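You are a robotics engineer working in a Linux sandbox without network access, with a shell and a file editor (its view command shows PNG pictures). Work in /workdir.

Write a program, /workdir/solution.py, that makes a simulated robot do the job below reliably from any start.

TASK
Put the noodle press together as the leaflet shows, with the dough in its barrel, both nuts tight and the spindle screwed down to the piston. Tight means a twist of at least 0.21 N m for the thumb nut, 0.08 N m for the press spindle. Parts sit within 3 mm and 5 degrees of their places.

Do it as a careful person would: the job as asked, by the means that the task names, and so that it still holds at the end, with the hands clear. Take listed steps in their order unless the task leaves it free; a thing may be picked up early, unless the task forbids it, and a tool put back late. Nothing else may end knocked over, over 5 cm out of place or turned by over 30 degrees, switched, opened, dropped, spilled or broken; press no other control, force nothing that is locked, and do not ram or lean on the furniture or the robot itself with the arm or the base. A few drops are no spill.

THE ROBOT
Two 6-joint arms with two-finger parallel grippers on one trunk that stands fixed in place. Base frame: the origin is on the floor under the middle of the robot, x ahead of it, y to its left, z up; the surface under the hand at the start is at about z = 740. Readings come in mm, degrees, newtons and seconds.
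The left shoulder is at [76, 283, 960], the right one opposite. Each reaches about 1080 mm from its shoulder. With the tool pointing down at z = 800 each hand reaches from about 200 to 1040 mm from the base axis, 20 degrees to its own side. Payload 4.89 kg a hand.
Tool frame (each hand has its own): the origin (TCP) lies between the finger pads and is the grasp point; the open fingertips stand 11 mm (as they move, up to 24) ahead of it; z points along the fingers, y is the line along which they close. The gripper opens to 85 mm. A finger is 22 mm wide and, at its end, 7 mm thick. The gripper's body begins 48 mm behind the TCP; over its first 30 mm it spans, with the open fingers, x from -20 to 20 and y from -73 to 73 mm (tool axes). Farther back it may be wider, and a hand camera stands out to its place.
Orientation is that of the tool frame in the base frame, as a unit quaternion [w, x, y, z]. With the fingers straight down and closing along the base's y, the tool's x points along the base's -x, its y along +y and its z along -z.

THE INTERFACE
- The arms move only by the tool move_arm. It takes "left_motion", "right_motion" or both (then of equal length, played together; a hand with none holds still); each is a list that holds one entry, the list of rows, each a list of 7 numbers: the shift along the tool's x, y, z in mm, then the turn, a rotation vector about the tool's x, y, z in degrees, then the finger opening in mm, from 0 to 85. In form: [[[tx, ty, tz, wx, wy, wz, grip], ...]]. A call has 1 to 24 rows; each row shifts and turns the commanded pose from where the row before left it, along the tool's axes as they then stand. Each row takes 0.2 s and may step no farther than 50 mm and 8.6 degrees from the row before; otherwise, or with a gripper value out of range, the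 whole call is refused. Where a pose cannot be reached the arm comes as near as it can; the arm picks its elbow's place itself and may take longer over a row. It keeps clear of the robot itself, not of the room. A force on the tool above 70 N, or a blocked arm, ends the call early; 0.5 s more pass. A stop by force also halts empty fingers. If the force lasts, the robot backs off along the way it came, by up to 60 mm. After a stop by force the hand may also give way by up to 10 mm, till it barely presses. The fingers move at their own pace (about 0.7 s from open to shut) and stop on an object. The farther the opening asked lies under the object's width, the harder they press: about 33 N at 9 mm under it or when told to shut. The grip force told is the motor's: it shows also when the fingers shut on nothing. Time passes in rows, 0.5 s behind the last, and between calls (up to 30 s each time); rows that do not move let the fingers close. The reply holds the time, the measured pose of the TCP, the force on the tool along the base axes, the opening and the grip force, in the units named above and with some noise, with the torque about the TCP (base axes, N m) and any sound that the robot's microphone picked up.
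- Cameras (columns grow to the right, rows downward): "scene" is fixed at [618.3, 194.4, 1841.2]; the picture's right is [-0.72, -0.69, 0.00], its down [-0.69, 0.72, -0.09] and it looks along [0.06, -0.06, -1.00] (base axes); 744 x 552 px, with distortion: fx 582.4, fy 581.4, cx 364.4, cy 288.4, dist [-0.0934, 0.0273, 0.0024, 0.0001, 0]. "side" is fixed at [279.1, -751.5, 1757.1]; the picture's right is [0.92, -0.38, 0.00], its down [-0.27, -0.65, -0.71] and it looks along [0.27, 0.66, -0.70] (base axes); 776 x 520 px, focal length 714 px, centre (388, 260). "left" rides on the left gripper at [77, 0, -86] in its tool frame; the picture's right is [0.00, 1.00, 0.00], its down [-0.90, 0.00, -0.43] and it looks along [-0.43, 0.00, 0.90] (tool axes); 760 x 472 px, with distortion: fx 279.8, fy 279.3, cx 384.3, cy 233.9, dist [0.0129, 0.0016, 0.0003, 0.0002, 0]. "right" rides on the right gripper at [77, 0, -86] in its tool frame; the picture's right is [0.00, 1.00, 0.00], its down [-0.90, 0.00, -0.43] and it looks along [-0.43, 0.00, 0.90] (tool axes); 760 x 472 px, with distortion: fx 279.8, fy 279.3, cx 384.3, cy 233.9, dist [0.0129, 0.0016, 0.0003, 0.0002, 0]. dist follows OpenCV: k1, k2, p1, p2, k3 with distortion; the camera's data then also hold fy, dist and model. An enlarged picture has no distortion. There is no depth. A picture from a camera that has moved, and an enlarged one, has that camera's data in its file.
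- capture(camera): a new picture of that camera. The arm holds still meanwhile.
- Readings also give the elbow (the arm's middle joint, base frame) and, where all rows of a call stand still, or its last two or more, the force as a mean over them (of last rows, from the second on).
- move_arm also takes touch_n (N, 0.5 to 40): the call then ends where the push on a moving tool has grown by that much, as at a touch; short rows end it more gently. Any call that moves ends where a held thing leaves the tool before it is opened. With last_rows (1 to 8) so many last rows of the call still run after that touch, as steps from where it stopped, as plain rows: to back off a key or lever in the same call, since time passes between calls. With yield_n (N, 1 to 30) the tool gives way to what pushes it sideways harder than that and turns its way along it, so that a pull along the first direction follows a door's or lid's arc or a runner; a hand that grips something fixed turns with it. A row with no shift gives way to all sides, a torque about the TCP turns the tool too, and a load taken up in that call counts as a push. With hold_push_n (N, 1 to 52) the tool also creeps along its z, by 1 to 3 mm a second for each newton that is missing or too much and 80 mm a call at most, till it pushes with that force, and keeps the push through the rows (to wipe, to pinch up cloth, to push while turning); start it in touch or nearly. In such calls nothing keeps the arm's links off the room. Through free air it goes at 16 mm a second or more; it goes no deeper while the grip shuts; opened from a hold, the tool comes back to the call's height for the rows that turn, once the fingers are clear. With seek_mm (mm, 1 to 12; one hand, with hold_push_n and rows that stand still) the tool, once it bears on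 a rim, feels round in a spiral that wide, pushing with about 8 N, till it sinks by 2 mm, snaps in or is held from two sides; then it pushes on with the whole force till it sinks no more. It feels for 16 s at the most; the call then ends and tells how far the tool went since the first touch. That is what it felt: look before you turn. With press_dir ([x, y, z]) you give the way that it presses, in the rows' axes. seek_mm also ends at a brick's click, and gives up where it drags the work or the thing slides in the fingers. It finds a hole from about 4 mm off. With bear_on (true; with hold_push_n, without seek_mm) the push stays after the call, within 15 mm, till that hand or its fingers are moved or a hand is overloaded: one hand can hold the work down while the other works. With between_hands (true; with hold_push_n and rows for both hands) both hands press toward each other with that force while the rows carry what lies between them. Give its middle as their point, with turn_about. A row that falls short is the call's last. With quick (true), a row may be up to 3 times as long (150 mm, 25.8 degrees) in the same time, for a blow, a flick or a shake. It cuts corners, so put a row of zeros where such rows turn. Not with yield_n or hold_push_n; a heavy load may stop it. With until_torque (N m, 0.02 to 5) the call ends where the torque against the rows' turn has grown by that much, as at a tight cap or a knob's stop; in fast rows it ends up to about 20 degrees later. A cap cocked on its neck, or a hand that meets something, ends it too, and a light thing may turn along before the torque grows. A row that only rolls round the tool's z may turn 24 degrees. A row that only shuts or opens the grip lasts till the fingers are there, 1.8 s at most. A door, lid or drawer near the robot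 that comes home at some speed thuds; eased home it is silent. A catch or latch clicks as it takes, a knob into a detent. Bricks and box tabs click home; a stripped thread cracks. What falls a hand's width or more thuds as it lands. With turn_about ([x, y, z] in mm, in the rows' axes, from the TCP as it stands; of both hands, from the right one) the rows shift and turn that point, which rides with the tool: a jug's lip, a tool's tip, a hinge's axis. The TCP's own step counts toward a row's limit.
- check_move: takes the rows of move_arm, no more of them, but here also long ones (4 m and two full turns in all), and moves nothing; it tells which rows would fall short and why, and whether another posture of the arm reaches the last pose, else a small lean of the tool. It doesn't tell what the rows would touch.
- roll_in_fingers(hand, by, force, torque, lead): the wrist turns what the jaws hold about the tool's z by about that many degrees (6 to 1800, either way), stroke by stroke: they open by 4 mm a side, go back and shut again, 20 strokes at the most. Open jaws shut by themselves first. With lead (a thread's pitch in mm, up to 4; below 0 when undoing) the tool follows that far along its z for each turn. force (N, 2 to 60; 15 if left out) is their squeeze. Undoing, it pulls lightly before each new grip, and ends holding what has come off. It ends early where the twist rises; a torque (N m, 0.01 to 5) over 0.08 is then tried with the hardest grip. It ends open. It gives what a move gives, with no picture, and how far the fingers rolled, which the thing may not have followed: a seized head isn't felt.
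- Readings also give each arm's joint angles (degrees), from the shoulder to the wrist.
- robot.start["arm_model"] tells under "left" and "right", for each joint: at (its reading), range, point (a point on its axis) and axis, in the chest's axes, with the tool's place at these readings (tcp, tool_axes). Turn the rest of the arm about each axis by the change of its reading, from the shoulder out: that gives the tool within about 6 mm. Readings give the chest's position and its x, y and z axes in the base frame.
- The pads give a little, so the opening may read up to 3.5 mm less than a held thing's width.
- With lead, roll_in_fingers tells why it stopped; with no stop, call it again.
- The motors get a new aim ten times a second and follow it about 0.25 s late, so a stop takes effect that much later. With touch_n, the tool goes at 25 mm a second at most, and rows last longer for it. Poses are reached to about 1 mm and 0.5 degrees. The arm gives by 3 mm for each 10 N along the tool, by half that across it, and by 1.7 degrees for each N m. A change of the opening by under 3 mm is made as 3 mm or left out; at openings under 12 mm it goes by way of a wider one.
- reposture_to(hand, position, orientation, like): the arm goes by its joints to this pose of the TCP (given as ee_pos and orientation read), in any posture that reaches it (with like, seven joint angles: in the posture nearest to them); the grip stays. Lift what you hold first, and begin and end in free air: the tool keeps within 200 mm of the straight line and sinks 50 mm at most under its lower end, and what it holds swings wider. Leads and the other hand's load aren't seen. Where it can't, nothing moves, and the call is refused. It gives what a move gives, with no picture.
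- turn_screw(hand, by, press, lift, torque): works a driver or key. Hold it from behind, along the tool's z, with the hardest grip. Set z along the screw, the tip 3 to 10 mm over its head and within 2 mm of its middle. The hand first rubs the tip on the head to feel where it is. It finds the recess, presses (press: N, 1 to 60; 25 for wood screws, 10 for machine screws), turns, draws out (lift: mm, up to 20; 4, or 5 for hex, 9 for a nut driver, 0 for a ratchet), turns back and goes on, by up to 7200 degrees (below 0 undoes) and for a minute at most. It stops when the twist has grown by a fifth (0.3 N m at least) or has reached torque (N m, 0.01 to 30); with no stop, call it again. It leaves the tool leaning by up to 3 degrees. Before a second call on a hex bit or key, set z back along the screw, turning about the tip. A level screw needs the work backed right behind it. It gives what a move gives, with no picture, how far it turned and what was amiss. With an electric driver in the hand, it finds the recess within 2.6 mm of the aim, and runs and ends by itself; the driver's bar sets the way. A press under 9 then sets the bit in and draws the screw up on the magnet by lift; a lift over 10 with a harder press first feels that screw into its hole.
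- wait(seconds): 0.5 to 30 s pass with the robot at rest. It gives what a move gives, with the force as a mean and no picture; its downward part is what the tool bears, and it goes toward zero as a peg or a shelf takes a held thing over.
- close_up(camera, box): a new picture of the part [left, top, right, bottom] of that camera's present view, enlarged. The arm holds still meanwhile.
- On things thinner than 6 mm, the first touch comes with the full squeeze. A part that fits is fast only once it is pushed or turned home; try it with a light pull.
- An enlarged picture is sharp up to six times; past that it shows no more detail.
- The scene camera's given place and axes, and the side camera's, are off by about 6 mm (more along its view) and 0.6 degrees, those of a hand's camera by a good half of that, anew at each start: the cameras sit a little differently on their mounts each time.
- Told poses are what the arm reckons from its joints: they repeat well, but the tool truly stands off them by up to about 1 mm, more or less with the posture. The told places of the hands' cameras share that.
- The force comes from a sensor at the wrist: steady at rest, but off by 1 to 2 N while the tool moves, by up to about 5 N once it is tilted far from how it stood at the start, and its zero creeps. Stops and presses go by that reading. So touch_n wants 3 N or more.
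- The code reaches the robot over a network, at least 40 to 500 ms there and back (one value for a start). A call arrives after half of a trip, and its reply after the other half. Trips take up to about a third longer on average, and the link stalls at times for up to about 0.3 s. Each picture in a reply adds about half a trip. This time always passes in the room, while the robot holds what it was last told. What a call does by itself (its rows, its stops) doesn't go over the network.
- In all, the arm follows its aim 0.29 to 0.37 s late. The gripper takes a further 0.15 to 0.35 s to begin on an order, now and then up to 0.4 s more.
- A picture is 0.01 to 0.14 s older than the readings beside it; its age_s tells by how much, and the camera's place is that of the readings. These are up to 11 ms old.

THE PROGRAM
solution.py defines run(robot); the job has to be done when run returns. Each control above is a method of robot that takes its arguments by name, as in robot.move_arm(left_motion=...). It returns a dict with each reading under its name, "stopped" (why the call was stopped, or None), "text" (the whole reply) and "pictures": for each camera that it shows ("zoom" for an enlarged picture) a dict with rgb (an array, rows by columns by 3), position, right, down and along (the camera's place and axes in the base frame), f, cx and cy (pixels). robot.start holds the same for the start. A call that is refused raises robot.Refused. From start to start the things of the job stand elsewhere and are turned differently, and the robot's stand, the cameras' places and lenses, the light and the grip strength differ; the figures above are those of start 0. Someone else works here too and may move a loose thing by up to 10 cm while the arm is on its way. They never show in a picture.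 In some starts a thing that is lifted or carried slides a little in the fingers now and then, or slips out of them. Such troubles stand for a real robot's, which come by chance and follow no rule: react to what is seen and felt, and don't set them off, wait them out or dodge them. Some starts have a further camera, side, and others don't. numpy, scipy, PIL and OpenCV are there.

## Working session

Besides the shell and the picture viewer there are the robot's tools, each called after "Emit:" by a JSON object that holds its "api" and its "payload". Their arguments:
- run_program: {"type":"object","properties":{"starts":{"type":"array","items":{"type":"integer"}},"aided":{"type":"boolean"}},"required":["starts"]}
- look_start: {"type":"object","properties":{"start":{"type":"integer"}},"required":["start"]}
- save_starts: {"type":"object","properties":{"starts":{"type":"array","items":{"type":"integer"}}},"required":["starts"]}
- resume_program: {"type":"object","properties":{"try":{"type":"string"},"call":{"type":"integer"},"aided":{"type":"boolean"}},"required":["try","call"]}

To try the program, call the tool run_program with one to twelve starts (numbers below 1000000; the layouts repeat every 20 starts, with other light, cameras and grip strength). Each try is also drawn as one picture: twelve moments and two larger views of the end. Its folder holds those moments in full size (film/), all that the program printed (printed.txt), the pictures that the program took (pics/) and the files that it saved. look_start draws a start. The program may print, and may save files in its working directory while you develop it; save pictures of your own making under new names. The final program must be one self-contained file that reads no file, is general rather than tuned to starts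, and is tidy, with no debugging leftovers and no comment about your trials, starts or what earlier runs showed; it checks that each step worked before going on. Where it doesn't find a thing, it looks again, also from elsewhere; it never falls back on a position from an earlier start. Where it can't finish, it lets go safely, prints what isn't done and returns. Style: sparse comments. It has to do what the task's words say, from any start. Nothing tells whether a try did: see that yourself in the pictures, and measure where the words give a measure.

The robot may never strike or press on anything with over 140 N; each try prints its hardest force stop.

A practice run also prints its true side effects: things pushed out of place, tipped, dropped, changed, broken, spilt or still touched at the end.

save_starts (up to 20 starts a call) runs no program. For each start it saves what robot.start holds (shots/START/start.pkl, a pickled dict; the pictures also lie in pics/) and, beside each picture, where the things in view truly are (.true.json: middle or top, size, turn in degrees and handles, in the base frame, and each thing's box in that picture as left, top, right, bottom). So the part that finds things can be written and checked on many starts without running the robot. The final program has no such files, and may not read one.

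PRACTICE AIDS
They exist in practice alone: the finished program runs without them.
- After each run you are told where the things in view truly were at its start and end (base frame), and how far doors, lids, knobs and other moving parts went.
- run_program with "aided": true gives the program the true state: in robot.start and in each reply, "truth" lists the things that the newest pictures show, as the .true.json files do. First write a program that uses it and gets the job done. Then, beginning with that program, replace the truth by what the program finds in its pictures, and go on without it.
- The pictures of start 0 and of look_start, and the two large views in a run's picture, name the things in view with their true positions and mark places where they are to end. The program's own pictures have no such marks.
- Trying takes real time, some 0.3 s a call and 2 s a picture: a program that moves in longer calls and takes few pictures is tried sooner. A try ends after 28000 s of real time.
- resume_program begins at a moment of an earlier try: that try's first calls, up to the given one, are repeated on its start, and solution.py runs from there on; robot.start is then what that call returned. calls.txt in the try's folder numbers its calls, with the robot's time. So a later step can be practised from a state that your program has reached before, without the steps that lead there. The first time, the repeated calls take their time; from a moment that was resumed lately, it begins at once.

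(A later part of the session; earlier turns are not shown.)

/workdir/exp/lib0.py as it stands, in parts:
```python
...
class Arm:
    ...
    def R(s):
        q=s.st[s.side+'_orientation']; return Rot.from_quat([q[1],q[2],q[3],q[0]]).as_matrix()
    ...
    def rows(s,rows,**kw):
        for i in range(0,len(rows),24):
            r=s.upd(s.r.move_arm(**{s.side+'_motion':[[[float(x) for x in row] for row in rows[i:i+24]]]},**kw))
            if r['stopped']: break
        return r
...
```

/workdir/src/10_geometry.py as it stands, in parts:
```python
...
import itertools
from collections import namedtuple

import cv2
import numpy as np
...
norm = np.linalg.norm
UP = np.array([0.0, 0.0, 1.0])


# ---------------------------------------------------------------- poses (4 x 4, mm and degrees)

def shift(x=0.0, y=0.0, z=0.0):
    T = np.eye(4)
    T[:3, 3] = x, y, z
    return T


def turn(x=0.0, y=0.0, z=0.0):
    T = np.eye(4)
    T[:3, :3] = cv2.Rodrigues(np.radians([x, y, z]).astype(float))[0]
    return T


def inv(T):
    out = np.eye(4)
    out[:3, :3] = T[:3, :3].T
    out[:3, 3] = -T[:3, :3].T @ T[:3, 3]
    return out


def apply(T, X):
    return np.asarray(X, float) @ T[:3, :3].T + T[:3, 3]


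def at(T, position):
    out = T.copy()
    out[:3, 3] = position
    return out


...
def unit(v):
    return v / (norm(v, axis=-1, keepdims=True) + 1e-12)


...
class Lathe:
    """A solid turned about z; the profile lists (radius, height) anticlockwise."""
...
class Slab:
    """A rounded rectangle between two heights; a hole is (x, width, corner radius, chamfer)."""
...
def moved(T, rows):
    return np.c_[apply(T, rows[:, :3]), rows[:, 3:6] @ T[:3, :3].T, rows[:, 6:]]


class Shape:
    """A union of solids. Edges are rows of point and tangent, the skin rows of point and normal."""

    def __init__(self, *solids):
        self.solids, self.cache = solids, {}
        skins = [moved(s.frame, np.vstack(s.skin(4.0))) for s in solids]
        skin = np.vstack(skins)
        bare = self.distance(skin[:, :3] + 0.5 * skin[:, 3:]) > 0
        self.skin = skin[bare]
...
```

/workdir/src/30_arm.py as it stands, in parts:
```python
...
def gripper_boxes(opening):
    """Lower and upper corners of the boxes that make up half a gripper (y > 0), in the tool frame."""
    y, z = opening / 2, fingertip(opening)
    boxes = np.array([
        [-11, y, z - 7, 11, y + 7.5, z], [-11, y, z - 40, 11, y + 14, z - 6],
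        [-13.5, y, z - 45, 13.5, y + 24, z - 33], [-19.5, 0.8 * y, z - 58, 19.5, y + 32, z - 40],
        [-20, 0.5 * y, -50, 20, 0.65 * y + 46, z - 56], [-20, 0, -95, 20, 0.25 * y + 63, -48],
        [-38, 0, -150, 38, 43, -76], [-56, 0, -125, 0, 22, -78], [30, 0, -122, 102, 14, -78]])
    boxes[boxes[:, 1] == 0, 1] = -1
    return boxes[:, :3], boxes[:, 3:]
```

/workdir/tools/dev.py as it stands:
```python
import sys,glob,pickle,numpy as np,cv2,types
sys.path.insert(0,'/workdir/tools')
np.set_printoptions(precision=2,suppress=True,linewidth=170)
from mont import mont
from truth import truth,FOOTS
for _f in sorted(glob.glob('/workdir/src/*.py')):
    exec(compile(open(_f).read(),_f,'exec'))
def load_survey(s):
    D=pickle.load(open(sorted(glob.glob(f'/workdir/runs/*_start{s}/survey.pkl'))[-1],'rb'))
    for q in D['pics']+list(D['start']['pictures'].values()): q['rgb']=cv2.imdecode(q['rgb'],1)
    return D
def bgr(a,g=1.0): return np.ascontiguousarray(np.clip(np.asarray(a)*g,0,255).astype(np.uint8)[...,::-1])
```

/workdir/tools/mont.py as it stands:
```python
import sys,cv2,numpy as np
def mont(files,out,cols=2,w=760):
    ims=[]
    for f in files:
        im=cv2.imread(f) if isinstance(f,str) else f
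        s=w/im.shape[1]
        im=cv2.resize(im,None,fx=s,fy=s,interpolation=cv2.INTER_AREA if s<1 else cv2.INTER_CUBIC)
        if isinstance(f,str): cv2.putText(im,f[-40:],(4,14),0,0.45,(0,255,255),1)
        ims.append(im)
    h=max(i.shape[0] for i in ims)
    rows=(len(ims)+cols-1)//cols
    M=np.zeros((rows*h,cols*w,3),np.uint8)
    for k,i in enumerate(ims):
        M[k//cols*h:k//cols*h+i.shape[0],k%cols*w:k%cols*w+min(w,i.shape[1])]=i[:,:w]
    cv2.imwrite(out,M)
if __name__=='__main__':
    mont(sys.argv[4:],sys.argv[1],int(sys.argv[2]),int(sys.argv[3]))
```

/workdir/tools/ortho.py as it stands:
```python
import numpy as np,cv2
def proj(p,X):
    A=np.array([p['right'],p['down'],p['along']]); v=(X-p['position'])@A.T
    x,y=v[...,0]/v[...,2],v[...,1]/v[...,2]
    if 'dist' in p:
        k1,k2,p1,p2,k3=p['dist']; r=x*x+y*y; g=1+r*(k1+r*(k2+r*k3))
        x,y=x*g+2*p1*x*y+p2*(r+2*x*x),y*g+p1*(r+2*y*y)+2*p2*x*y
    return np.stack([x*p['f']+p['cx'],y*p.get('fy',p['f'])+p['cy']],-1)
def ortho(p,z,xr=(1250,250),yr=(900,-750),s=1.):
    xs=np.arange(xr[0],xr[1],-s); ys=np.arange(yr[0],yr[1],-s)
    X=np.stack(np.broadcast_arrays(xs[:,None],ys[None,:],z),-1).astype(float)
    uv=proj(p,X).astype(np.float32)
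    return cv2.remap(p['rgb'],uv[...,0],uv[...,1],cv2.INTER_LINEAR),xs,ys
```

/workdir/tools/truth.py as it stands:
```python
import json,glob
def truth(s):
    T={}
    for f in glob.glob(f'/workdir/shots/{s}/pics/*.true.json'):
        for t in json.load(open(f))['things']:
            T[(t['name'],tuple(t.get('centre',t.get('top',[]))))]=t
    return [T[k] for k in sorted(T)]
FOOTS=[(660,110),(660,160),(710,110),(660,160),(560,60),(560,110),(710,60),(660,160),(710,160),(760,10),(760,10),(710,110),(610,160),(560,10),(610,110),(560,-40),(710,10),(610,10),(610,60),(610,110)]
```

View /workdir/view/a.png

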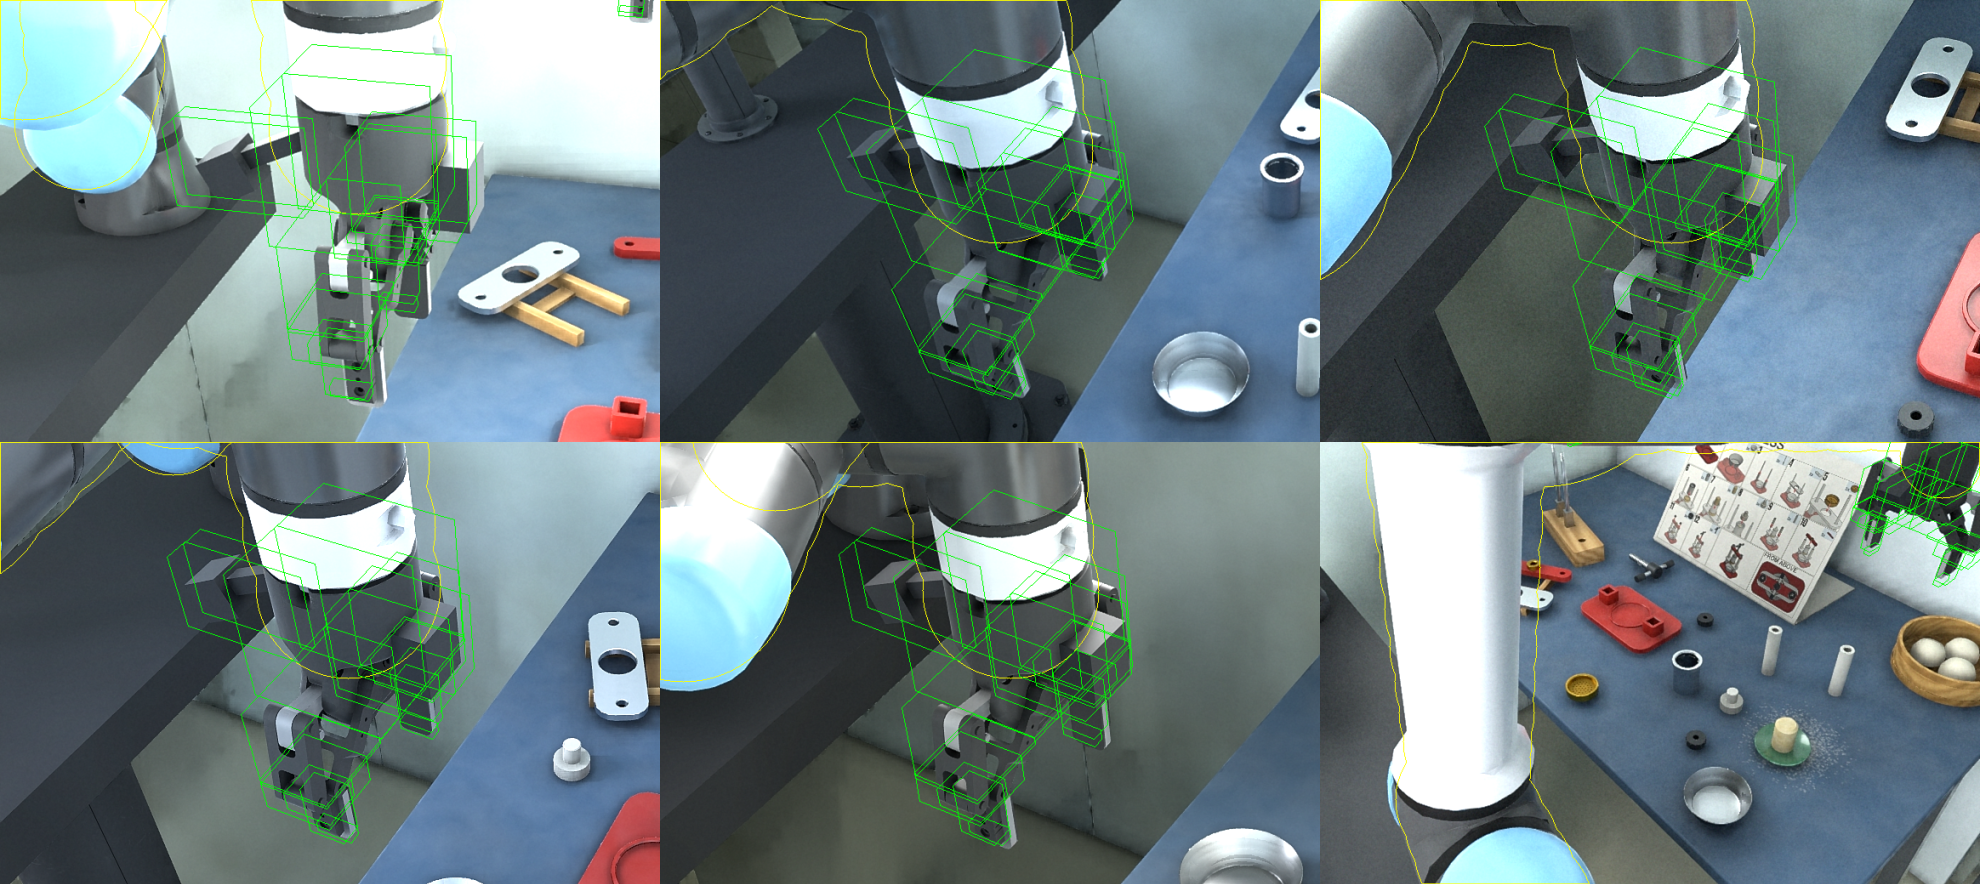

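View /workdir/view/b.png

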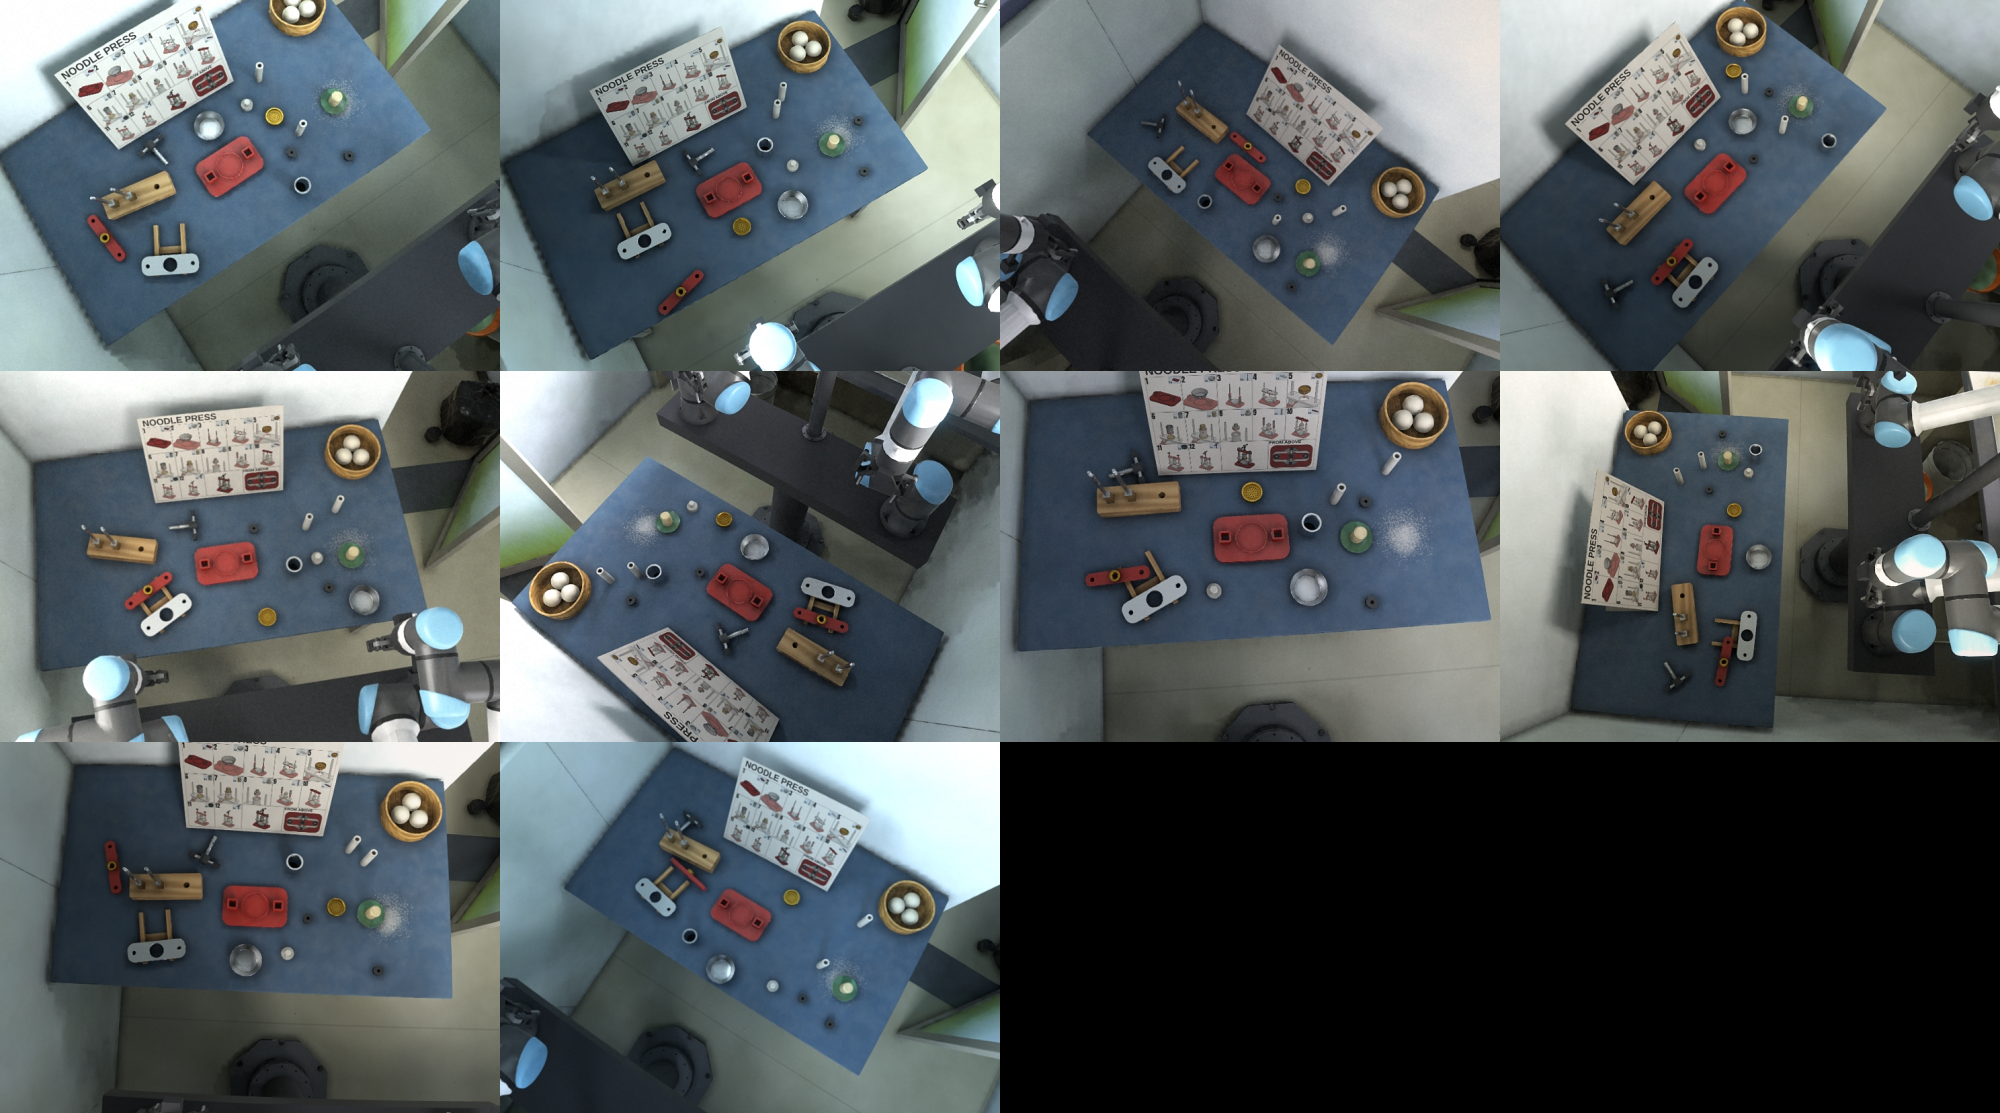

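```bash
cd /workdir && sed -i 's/\[-56, 0, -125, 0, 22, -78\]/[-57, 0, -120, 0, 22, -70]/' src/30_arm.py && cat > src/20_parts.py <<'EOF'


# ---------------------------------------------------------------- the things of the job

def rod(paint, radius, low, high, chamfer=0.0, frame=np.eye(4)):
    corners = [(radius - chamfer, low), (radius, low + chamfer), (radius, high - chamfer), (radius - chamfer, high)]
    return Lathe(paint, [(0, low), *dict.fromkeys(corners), (0, high)], frame)


COLUMN_OFFSET = 66.0
HANDLE = shift(z=79) @ turn(x=90)
SHAPES = {
    "foot": Shape(
        Slab("red", 190, 120, 0, 14, 26, bevel=0.6),
        Lathe("red", [(37.4, 14), (40.8, 14), (40.8, 17.7), (37.4, 17.7)]),
        *[Slab("red", 30, 30, 14, 38, 4.5, [(0, 18.5, 0, 1.3)], shift(x)) for x in (-COLUMN_OFFSET, COLUMN_OFFSET)]),
    "holder": Shape(Slab("wood", 210, 70, 0, 8, 4),
                    Slab("wood", 210, 70, 8, 38, 4, [(-70, 20, 0, 0), (-15, 20, 0, 0), (60, 15, 7.5, 0)])),
    "rest": Shape(Slab("wood", 68, 12, 0, 8), *[Slab("wood", 12, 150, 0, 16, frame=shift(x)) for x in (-40, 40)]),
    "saucer": Shape(Lathe("green", [(0, 0), (28, 0), (42, 12), (28, 4), (0, 4)])),
    "dish": Shape(Lathe("steel", [(0, 0), (34, 0), (46, 29), (44.8, 29), (33.2, 1.2), (0, 1.2)])),
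    "column": Shape(Slab("steel", 18, 18, 0, 66), rod("steel", 5, 66, 180), rod("steel", 4, 180, 198)),
    "plate": Shape(Slab("light", 168, 56, 0, 8, 20, [(-66, 11, 5.5, 0), (0, 40, 20, 0), (66, 11, 5.5, 0)])),
    "die": Shape(Lathe("brass", [(0, 0), (18.2, 0), (19.6, 1.4), (19.6, 8), (27, 8), (27, 21), (24, 21),
                                 (22.5, 19.5), (22.5, 12), (0, 12)])),
    "barrel": Shape(Lathe("steel", [(19, 0), (22, 0), (22, 58), (24.5, 58), (24.5, 62), (20.5, 62), (19, 60.5)])),
    "dough": Shape(Lathe("dough", [(0, 0), (13, 0), (16.5, 5), (16.5, 45), (13, 50), (0, 50)])),
    "piston": Shape(rod("light", 18.5, 0, 16, 1.5), rod("light", 9, 14, 36, 1.2)),
    "tube": Shape(Lathe("light", [(6.75, 0), (11, 0), (11, 94), (6.75, 94), (5.5, 92.7), (5.5, 1.3)])),
    "bar": Shape(Slab("red", 168, 32, 0, 12, 15, [(-66, 11, 5.5, 0), (0, 15, 7.5, 0), (66, 11, 5.5, 0)]),
                 Lathe("brass", [(7.5, 12), (13.5, 12), (13.5, 22), (9, 22), (7.5, 20.5)])),
    "nut": Shape(Lathe("brass", [(5.5, 0), (9, 0), (9, 4), (4.2, 4), (4.2, 1.3)]),
                 Lathe("black", [(4.2, 4), (14.8, 4), (14.8, 17), (5.5, 17), (4.2, 15.7)])),
    "spindle": Shape(rod("steel", 7, 0, 64.5), rod("black", 14, 64.5, 92.5, 1.5), rod("steel", 5, -36, 36, frame=HANDLE),
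                     rod("black", 8, -57.5, -35.5, frame=HANDLE), rod("black", 8, 35.5, 57.5, frame=HANDLE)),
}
EOF
cat > /tmp/a.py <<'EOF'
import sys; sys.path.insert(0,'/workdir/tools')
import time; t=time.time()
from dev import *
print(time.time()-t,{k:len(s.points) for k,s in SHAPES.items()})
from ortho import *
ims=[]
for s in (22,23):
    D=load_survey(s); fx,fy=FOOTS[s%20]; M=0
    for p in D['pics']:
        if p['tag']=='tile':
            o=ortho(p,740,(fx+260,fx-260),(fy+520,fy-520),.6)[0]; M=np.maximum(M,o)
    ims.append(bgr(M))
mont(ims,'/workdir/view/a.png',1,1500)
EOF
python3 /tmp/a.py
```

```text
0.4250798225402832 {'foot': 4848, 'holder': 3998, 'rest': 1674, 'saucer': 1060, 'dish': 1880, 'column': 737, 'plate': 1464, 'die': 1012, 'barrel': 1488, 'dough': 592, 'piston': 616, 'tube': 932, 'bar': 1372, 'nut': 400, 'spindle': 1060}
```

View /workdir/view/a.png

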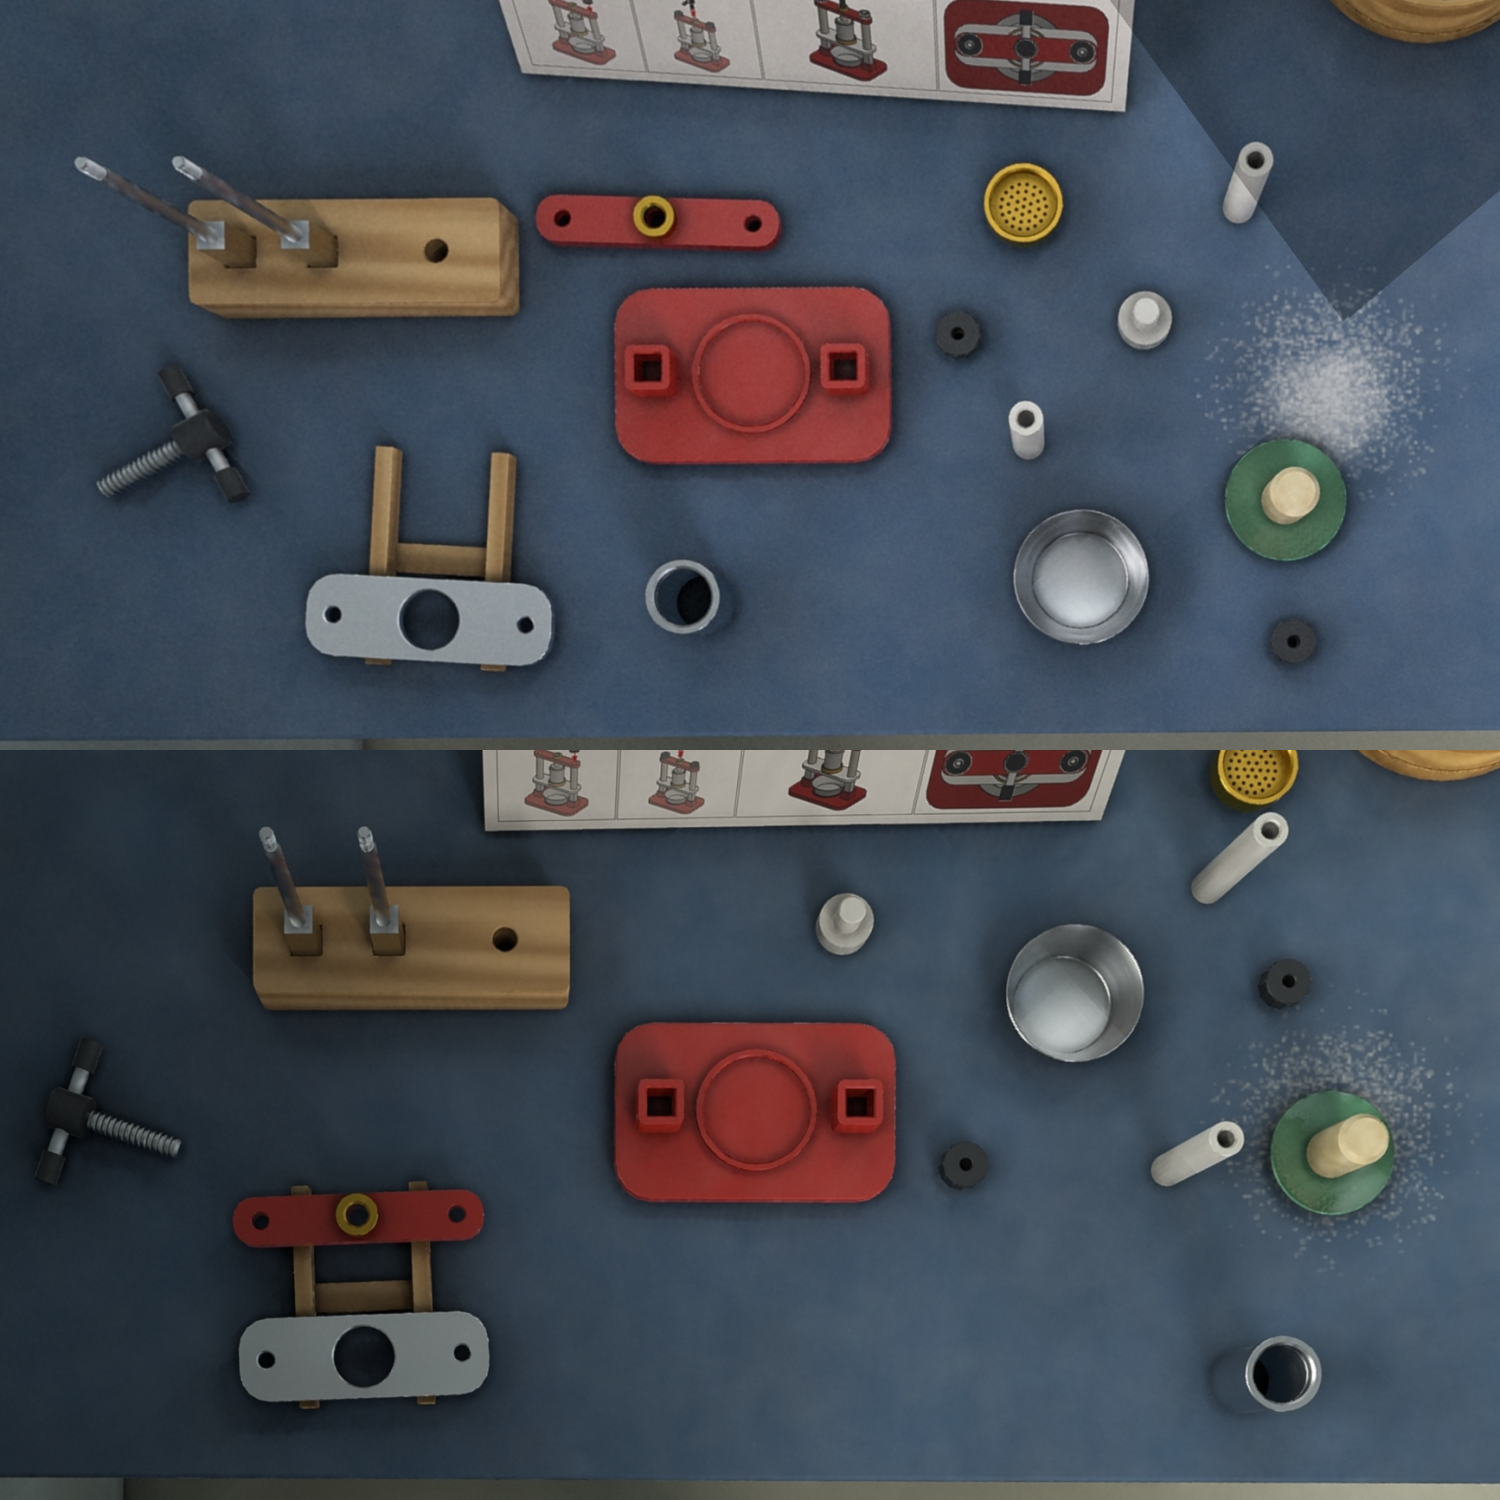

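```bash
cd /workdir && python3 - <<'EOF'
s=open('src/10_geometry.py').read()
i=s.index('class Shape:')
s=s[:i]+'''def box_span(low, high, X, ray):
    """Where rays from the points X enter and leave a box."""
    a, b = (low - X) / (ray + 1e-9), (high - X) / (ray + 1e-9)
    return np.minimum(a, b).max(-1).clip(0.5), np.maximum(a, b).min(-1)


class Shape:
    """A union of solids. Edges are rows of point and tangent, the skin rows of point, normal and paint."""

    def __init__(self, *solids):
        self.solids = solids
        skins = [(moved(s.frame, np.vstack(s.skin(4.0))), PAINTS.index(s.paint)) for s in solids]
        skin = np.vstack([np.c_[rows, np.full(len(rows), paint)] for rows, paint in skins])
        self.skin = DICE.permutation(skin[self.distance(skin[:, :3] + 0.5 * skin[:, 3:6]) > 0])
        self.points = np.vstack([self.skin[:, :3], self.creases(4.0)[:, :3]])
        self.low, self.high = self.points.min(0), self.points.max(0)
        self.middle = (self.low + self.high) / 2
        self.radius = norm(self.points - self.middle, axis=1).max()

    def distance(self, X):
        return np.min([s.distance(apply(inv(s.frame), X)) for s in self.solids], axis=0)

    @cache
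    def creases(self, step):
        return np.vstack([moved(s.frame, np.vstack(s.creases(step))) for s in self.solids])

    def hides(self, X, eye):
        ray = unit(eye - X)
        first, last = box_span(self.low, self.high, X, ray)
        hidden = last > first
        if hidden.any():
            first, last = first[hidden, None], last[hidden, None]
            way = first + (last - first) * np.linspace(0, 1, 32) ** np.where(first < 1, 1.6, 1)
            hidden[hidden] = (self.distance(X[hidden, None] + way[..., None] * ray[hidden, None]) < -0.25).any(1)
        return hidden

    def outline(self, eye, step):
        limbs = [moved(s.frame, edge) for s in self.solids for edge in s.limbs(apply(inv(s.frame), eye), step)]
        edges = np.vstack([self.creases(step)] + limbs)
        return edges[~self.hides(edges[:, :3], eye)]

    def face(self, eye, count):
        ray = unit(eye - self.skin[:, :3])
        facing = (ray * self.skin[:, 3:6]).sum(1)
        skin = self.skin[facing > 0.2 + 0.8 * (np.arange(len(facing)) * 0.618 % 1)][:count]
        return skin[~self.hides(skin[:, :3], eye)]
'''
s=s.replace('from collections import namedtuple\n','from collections import namedtuple\nfrom functools import cache\n').replace('UP = np.array([0.0, 0.0, 1.0])\n','UP = np.array([0.0, 0.0, 1.0])\nDICE = np.random.default_rng(0)\nPAINTS = ["table", "red", "brass", "wood", "green", "dough", "light", "black", "steel"]\n')
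open('src/10_geometry.py','w').write(s)
EOF
cat > src/40_vision.py <<'EOF'


# ---------------------------------------------------------------- pictures

def smooth(image, sigma):
    if sigma < 4:
        return cv2.GaussianBlur(image, (0, 0), sigma)
    return cv2.pyrUp(smooth(cv2.pyrDown(image), 0.47 * sigma), dstsize=image.shape[1::-1])


def sample(image, uv):
    return cv2.remap(image, uv.astype(np.float32), None, cv2.INTER_LINEAR)


def tones(rgb):
    """Redness, blueness and brightness, all as logarithms."""
    log = np.log(smooth(rgb.astype(np.float32), 1.2) + 6)
    return cv2.transform(log, np.array([[1, -1, 0], [0, -1, 1], [1 / 3, 1 / 3, 1 / 3]]))


def edge_field(rgb):
    """Thin edges as vectors at twice the angle of their normal, longer for clearer ones."""
    image = np.sqrt(smooth(rgb.astype(np.float32), 1.1) + 6) * 100
    dx, dy = cv2.Sobel(image, -1, 1, 0), cv2.Sobel(image, -1, 0, 1)
    field = np.dstack([(dx * dx - dy * dy).sum(2), 2 * (dx * dy).sum(2)])
    strength = np.hypot(field[..., 0], field[..., 1])
    faint = 10 * np.percentile(strength[strength > 0][::7], 40) + 80 ** 2
    thin = cv2.Canny(dx.astype(np.int16), dy.astype(np.int16), 10, 10, L2gradient=True) > 0
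    return field * (thin / (strength + np.float32(faint)))[..., None]


def camera_pose(shot):
    T = shift(*shot["position"])
    T[:3, :3] = Rotation.from_matrix(np.array([shot["right"], shot["down"], shot["along"]]).T).as_matrix()
    return T


class Picture:
    """An undistorted picture that can rate how well a shape at some poses agrees with it."""

    def __init__(self, rgb, pose, f, centre, table_tone, gripper=None):
        self.rgb, self.pose, self.f, self.centre, self.gripper = rgb, pose, f, np.array(centre, float), gripper
        self.tones = tones(rgb) - np.float32(table_tone)
        self.maps = {}

    def layer(self, name, blur=0.0):
        level = round(2 * np.log2(max(blur, 1.0))) if blur else None
        if (name, level) not in self.maps:
            if blur:
                self.maps[name, level] = smooth(self.layer(name), 2 ** (level / 2))
                if name == "edges":
                    field = self.maps[name, level] * 2.5 * 2 ** (level / 2)
                    self.maps[name, level] = field / np.maximum(np.hypot(field[..., :1], field[..., 1:]), 1)
            else:
                self.maps[name, level] = edge_field(self.rgb) if name == "edges" else likeness(self.tones, name)
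        return self.maps[name, level]

    def project(self, X):
        local = apply(inv(self.pose), X)
        return local[..., :2] / np.maximum(local[..., 2:], 1) * self.f + self.centre

    def shows(self, X, others=()):
        uv, eye = self.project(X), self.pose[:3, 3]
        shown = (uv > 2).all(1) & (uv < np.array(self.rgb.shape[1::-1]) - 3).all(1)
        if self.gripper:
            tool, opening = self.gripper
            local, ray = apply(inv(tool), X)[:, None], unit((eye - X) @ tool[:3, :3])[:, None]
            for mirror in ([1, 1, 1], [1, -1, 1]):
                first, last = box_span(*(c[:5] for c in gripper_boxes(opening)), local * mirror, ray * mirror)
                shown &= (last < first).all(1)
        for other in others:
            back = inv(other.pose)
            shown[shown] = ~other.shape.hides(apply(back, X[shown]), apply(back, eye))
        return shown

    def template(self, shape, pose, step, others=()):
        eye = apply(inv(pose), self.pose[:3, 3])
        edges, skin = shape.outline(eye, step), shape.face(eye, 70)
        # Steel that mirrors the table has no colour of its own.
        ray = unit(eye - skin[:, :3])
        mirrored = 2 * (ray * skin[:, 3:6]).sum(1)[:, None] * skin[:, 3:6] - ray
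        skin = skin[(skin[:, 6] != PAINTS.index("steel")) | (mirrored @ pose[2, :3] > 0)]
        return [rows[self.shows(apply(pose, rows[:, :3]), others)] for rows in (edges, skin)]

    def rate(self, template, poses, blur):
        """Agreement of edges and of paints for poses given in the camera's frame; blur is in mm."""
        edges, skin = template
        if len(edges) < 8:
            return np.zeros((2, len(poses)))
        poses = poses.astype(np.float32)
        blur *= self.f / max(apply(poses[0], edges[:, :3].mean(0))[2], 30)

        def seen(rows):
            X = poses[:, :3, :3] @ rows[:, :3].T.astype(np.float32) + poses[:, :3, 3:]
            return X[:, :2] / np.maximum(X[:, 2:], 1)

        def read(name, xy):
            return sample(self.layer(name, blur), xy.transpose(0, 2, 1) * np.float32(self.f) + np.float32(self.centre))

        xy, along = seen(edges), poses[:, :3, :3] @ edges[:, 3:6].T.astype(np.float32)
        tx, ty = (along[:, :2] - xy * along[:, 2:]).transpose(1, 0, 2)
        field, length = read("edges", xy), np.sqrt(tx * tx + ty * ty + 1e-9)
        outline = ((field[..., 0] * (ty * ty - tx * tx) - field[..., 1] * 2 * tx * ty) / length).sum(1) / length.sum(1)
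        colour = sum(read(PAINTS[int(k)], seen(skin[skin[:, 6] == k])).sum(1) for k in set(skin[:, 6]))
        return np.array([outline, (colour + outline) / (len(skin) + 1)])


def nudges(steps):
    T = np.tile(np.eye(4), (len(steps), 1, 1))
    T[:, :3, :3] = Rotation.from_rotvec(steps[:, 3:], degrees=True).as_matrix()
    T[:, :3, 3] = steps[:, :3]
    return T


def climb(stage, size, blurs, rounds=4, crowd=160):
    """Maximises by sampling. stage(x, blur) gives the function to raise near x; x starts as unit normal."""
    x, scatter = np.zeros(size), np.eye(size)
    for blur in blurs:
        worth = stage(x, blur)
        for _ in range(rounds):
            steps = DICE.standard_normal((crowd, size)) @ np.linalg.cholesky(scatter).T
            steps[0] = 0
            best = steps[np.argsort(-worth(x + steps))[:crowd // 10]]
            weights = np.log(len(best) + 0.5) - np.log(np.arange(len(best)) + 1)
            weights /= weights.sum()
            x = x + weights @ best
            scatter = 0.3 * scatter + 0.7 * (best.T * weights) @ best
    return x


Fit = namedtuple("Fit", "score pose scores")


def fit(shape, pose, pictures, leeway, others=(), axes=np.eye(4), finest=0.25):
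    """The pose that agrees best with the pictures; leeway is how far it may be off along and about the axes."""
    pivot, leeway = at(axes, apply(pose, shape.middle)), np.array(leeway, float)
    free = np.diag(leeway)[leeway > 0]
    reach = max(leeway[:3].max(), np.radians(leeway[3:].max()) * shape.radius * 0.6)

    def poses(x):
        return pivot @ nudges(x @ free) @ inv(pivot) @ pose

    def ratings(x, blur):
        step = round(max(shape.radius / 20, blur, 1))
        templates = [p.template(shape, poses(x[None])[0], step, others) for p in pictures]
        return lambda T: np.array([p.rate(t, inv(p.pose) @ T, blur) for p, t in zip(pictures, templates)])

    def stage(x, blur):
        rate = ratings(x, blur)
        return lambda x: np.array([1, min(blur / 2, 1)]) @ rate(poses(x)).mean(0) - 0.002 * (x * x).sum(1)

    coarsest = max(reach / 2, 2 * finest)
    x = climb(stage, len(free), np.geomspace(coarsest, finest, int(np.log2(coarsest / finest) + 2)))
    scores = ratings(x, max(finest, 0.6))(poses(x[None]))[..., 0]
    return Fit(np.sqrt(scores.clip(0).prod(1)).mean(), poses(x[None])[0], scores)
EOF
cat >> tools/dev.py <<'EOF'
NAMES={'bridge bar':'bar','dough roll':'dough','plate rest':'rest','press foot':'foot','barrel':'barrel','press spindle':'spindle','piston':'piston','steel dish':'dish','thumb nut':'nut','saucer':'saucer','spacer tube':'tube','column holder':'holder','column':'column','brass die':'die','cradle plate':'plate'}
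def true_things(rows,s=None):
    out={}
    for t in rows:
        if t['name'] not in NAMES: continue
        k=NAMES[t['name']]; R=turn(z=t['yaw'])
        if k=='spindle' and t['tilt']>5: R=R@turn(y=-t['tilt'])
        out[k,tuple(t['centre'])]=types.SimpleNamespace(kind=k,shape=SHAPES[k],pose=shift(*t['centre'])@R@shift(*-SHAPES[k].middle),tilt=t['tilt'])
    out=list(out.values())
    if s is not None and not any(t.kind=='foot' for t in out): out.append(types.SimpleNamespace(kind='foot',shape=SHAPES['foot'],pose=shift(*FOOTS[s%20],740)@turn(z=-90),tilt=0))
    return out
def overlay(p,things,k=2,g=1.3,crop=None,others=()):
    im=cv2.resize(bgr(p.rgb,g),None,fx=k,fy=k,interpolation=cv2.INTER_CUBIC)
    for sh,T in things:
        E=p.template(sh,T,2,others)[0]
        for u in p.project(apply(T,E[:,:3])): cv2.circle(im,tuple(np.round((u+.5)*k-.5).astype(int)),1,(0,255,0),-1)
    if crop:
        sh,T=things[0]; uv=(p.project(apply(T,sh.points))+.5)*k; c=(uv.min(0)+uv.max(0))/2; h=int(np.ptp(uv,axis=0).max()*crop)
        im=cv2.getRectSubPix(im,(min(h,1500),min(h,1500)),tuple(map(float,np.round(np.clip(c,0,np.array(im.shape[1::-1])-1)))))
    return im
EOF
cat > /tmp/a.py <<'EOF'
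import sys,time; sys.path.insert(0,'/workdir/tools')
import dev
from dev import *
dev.likeness=lambda t,n: np.zeros(t.shape[:2],np.float32)
def table_tone(rgb):
    t=tones(rgb).reshape(-1,3)[::5]; t=t[t[:,1]-t[:,0]>.25]; m=np.median(t,0)
    for _ in range(3): m=np.median(t[norm(t[:,:2]-m[:2],axis=1)<.1],0)
    return m
S=[]
for s in range(20,30):
    D=load_survey(s); tt=table_tone(D['pics'][-10]['rgb']); th=true_things(D['truth'],s); t0=time.time()
    P=[Picture(p['rgb'],camera_pose(p),p['f'],(p['cx'],p['cy']),tt) for p in D['pics'] if p['tag']=='tile']
    def best(t): return max(P,key=lambda p:p.shows(apply(t.pose,t.shape.points[::9])).mean())
    t=[t for t in th if t.kind=='foot'][0]; f=fit(t.shape,t.pose,[best(t)],[14,14,0,0,0,1],finest=.8); off=f.pose[:3,3]-t.pose[:3,3]
    out=[]
    for t in th:
        if t.kind in('bar',) and t.tilt>1 or t.kind=='spindle': continue
        p=best(t); oth=[types.SimpleNamespace(shape=o.shape,pose=shift(*off)@o.pose) for o in th if o is not t]
        f=fit(t.shape,shift(*off)@t.pose,[p],[4,4,0,0,0,1],oth,finest=.8); out.append(f'{t.kind} {f.scores[0,0]:.2f}')
        sk=p.template(t.shape,f.pose,2,oth)[1]
        if len(sk): S.append(np.c_[sample(p.tones,p.project(apply(f.pose,sk[:,:3]))[None])[0],sk[:,6]])
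    X=np.c_[np.random.rand(600,2)*[420,1100]-[220,550]+FOOTS[s%20],np.full(600,740)]
    for p in P:
        Y=X[p.shows(X,oth)]
        if len(Y): S.append(np.c_[sample(p.tones,p.project(Y)[None])[0],np.zeros(len(Y))])
    print(s,tt,off,round(time.time()-t0,1),sorted(out) if s<23 else '')
S=np.vstack(S); np.save('/tmp/S.npy',S)
for k,n in enumerate(PAINTS): print(n,np.percentile(S[S[:,3]==k,:3],[5,25,50,75,95],axis=0).T.round(2).tolist())
im=np.zeros((700,1400,3),np.uint8); C=[(255,100,0),(0,0,255),(0,220,255),(40,110,170),(0,200,0),(170,200,255),(255,255,255),(255,0,255),(255,255,0)]
for r in np.random.permutation(S):
    cv2.circle(im,(int(250+r[0]*330),int(170-r[1]*330)),0,C[int(r[3])],-1); cv2.circle(im,(int(1100+(r[1]-r[0])*330),int(380-r[2]*250)),0,C[int(r[3])],-1) if r[1]-r[0]>-1.2 else 0
cv2.imwrite('/workdir/view/a.png',im)
EOF
python3 /tmp/a.py
```

```text
20 [-0.27  0.19  4.64] [-2.04 -3.7   0.  ] 1.3 ['bar 0.74', 'barrel 0.65', 'column 0.45', 'column 0.46', 'die 0.71', 'dish 0.68', 'dough 0.66', 'foot 0.71', 'nut 0.47', 'nut 0.50', 'piston 0.60', 'plate 0.75', 'tube 0.73', 'tube 0.74']
21 [-0.28  0.19  4.31] [ 4.06 -2.41  0.  ] 1.1 ['bar 0.70', 'barrel 0.69', 'column 0.55', 'column 0.58', 'die 0.70', 'dish 0.66', 'dough 0.62', 'foot 0.69', 'nut 0.59', 'nut 0.60', 'piston 0.63', 'plate 0.71', 'tube 0.73', 'tube 0.77']
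22 [-0.21  0.2   4.19] [-2.67 -4.32  0.  ] 1.0 ['bar 0.65', 'barrel 0.61', 'column 0.38', 'column 0.44', 'die 0.68', 'dish 0.72', 'dough 0.67', 'foot 0.70', 'nut 0.52', 'nut 0.55', 'piston 0.66', 'plate 0.83', 'tube 0.74', 'tube 0.75']
23 [-0.21  0.16  4.18] [ 6.63 -1.99  0.  ] 1.0 
24 [-0.19  0.14  4.52] [ 1.3  14.94  0.  ] 1.0 
25 [-0.22  0.2   4.24] [-4.34  0.77  0.  ] 1.1 
26 [-0.21  0.21  4.32] [-2.63  6.21  0.  ] 1.0 
27 [-0.19  0.12  4.14] [  2.28 -19.99   0.  ] 0.9 
28 [-0.21  0.17  4.27] [11.44 10.24  0.  ] 1.0 
29 [-0.19  0.09  4.62] [14.76 -6.57  0.  ] 1.0 
table [[-0.13, -0.01, 0.01, 0.03, 0.79], [-0.29, -0.02, -0.0, 0.01, 0.16], [-0.4, -0.13, 0.06, 0.23, 0.48]]
red [[0.85, 0.95, 1.02, 1.07, 1.19], [-0.27, -0.24, -0.23, -0.21, -0.07], [-0.43, -0.16, 0.02, 0.13, 0.27]]
brass [[0.28, 0.4, 0.42, 0.44, 0.49], [-1.38, -1.16, -1.07, -1.02, -0.89], [-0.45, -0.08, 0.12, 0.31, 0.55]]
wood [[0.35, 0.37, 0.4, 0.41, 0.43], [-0.52, -0.5, -0.49, -0.47, -0.45], [-0.56, 0.02, 0.11, 0.3, 0.46]]
green [[-0.18, -0.15, -0.13, -0.08, -0.04], [-0.45, -0.43, -0.42, -0.37, -0.32], [-0.09, -0.03, 0.05, 0.21, 0.35]]
dough [[0.14, 0.26, 0.27, 0.28, 0.29], [-0.44, -0.41, -0.39, -0.38, -0.23], [0.39, 0.73, 0.85, 1.01, 1.09]]
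light [[0.07, 0.16, 0.2, 0.21, 0.22], [-0.23, -0.22, -0.2, -0.17, -0.04], [0.31, 0.56, 0.74, 0.86, 1.04]]
black [[0.02, 0.14, 0.16, 0.17, 0.18], [-0.16, -0.15, -0.14, -0.13, 0.03], [-0.69, -0.32, -0.18, -0.06, 0.14]]
steel [[0.03, 0.15, 0.16, 0.17, 0.19], [-0.19, -0.17, -0.16, -0.14, -0.0], [0.1, 0.38, 0.56, 0.76, 0.99]]
```

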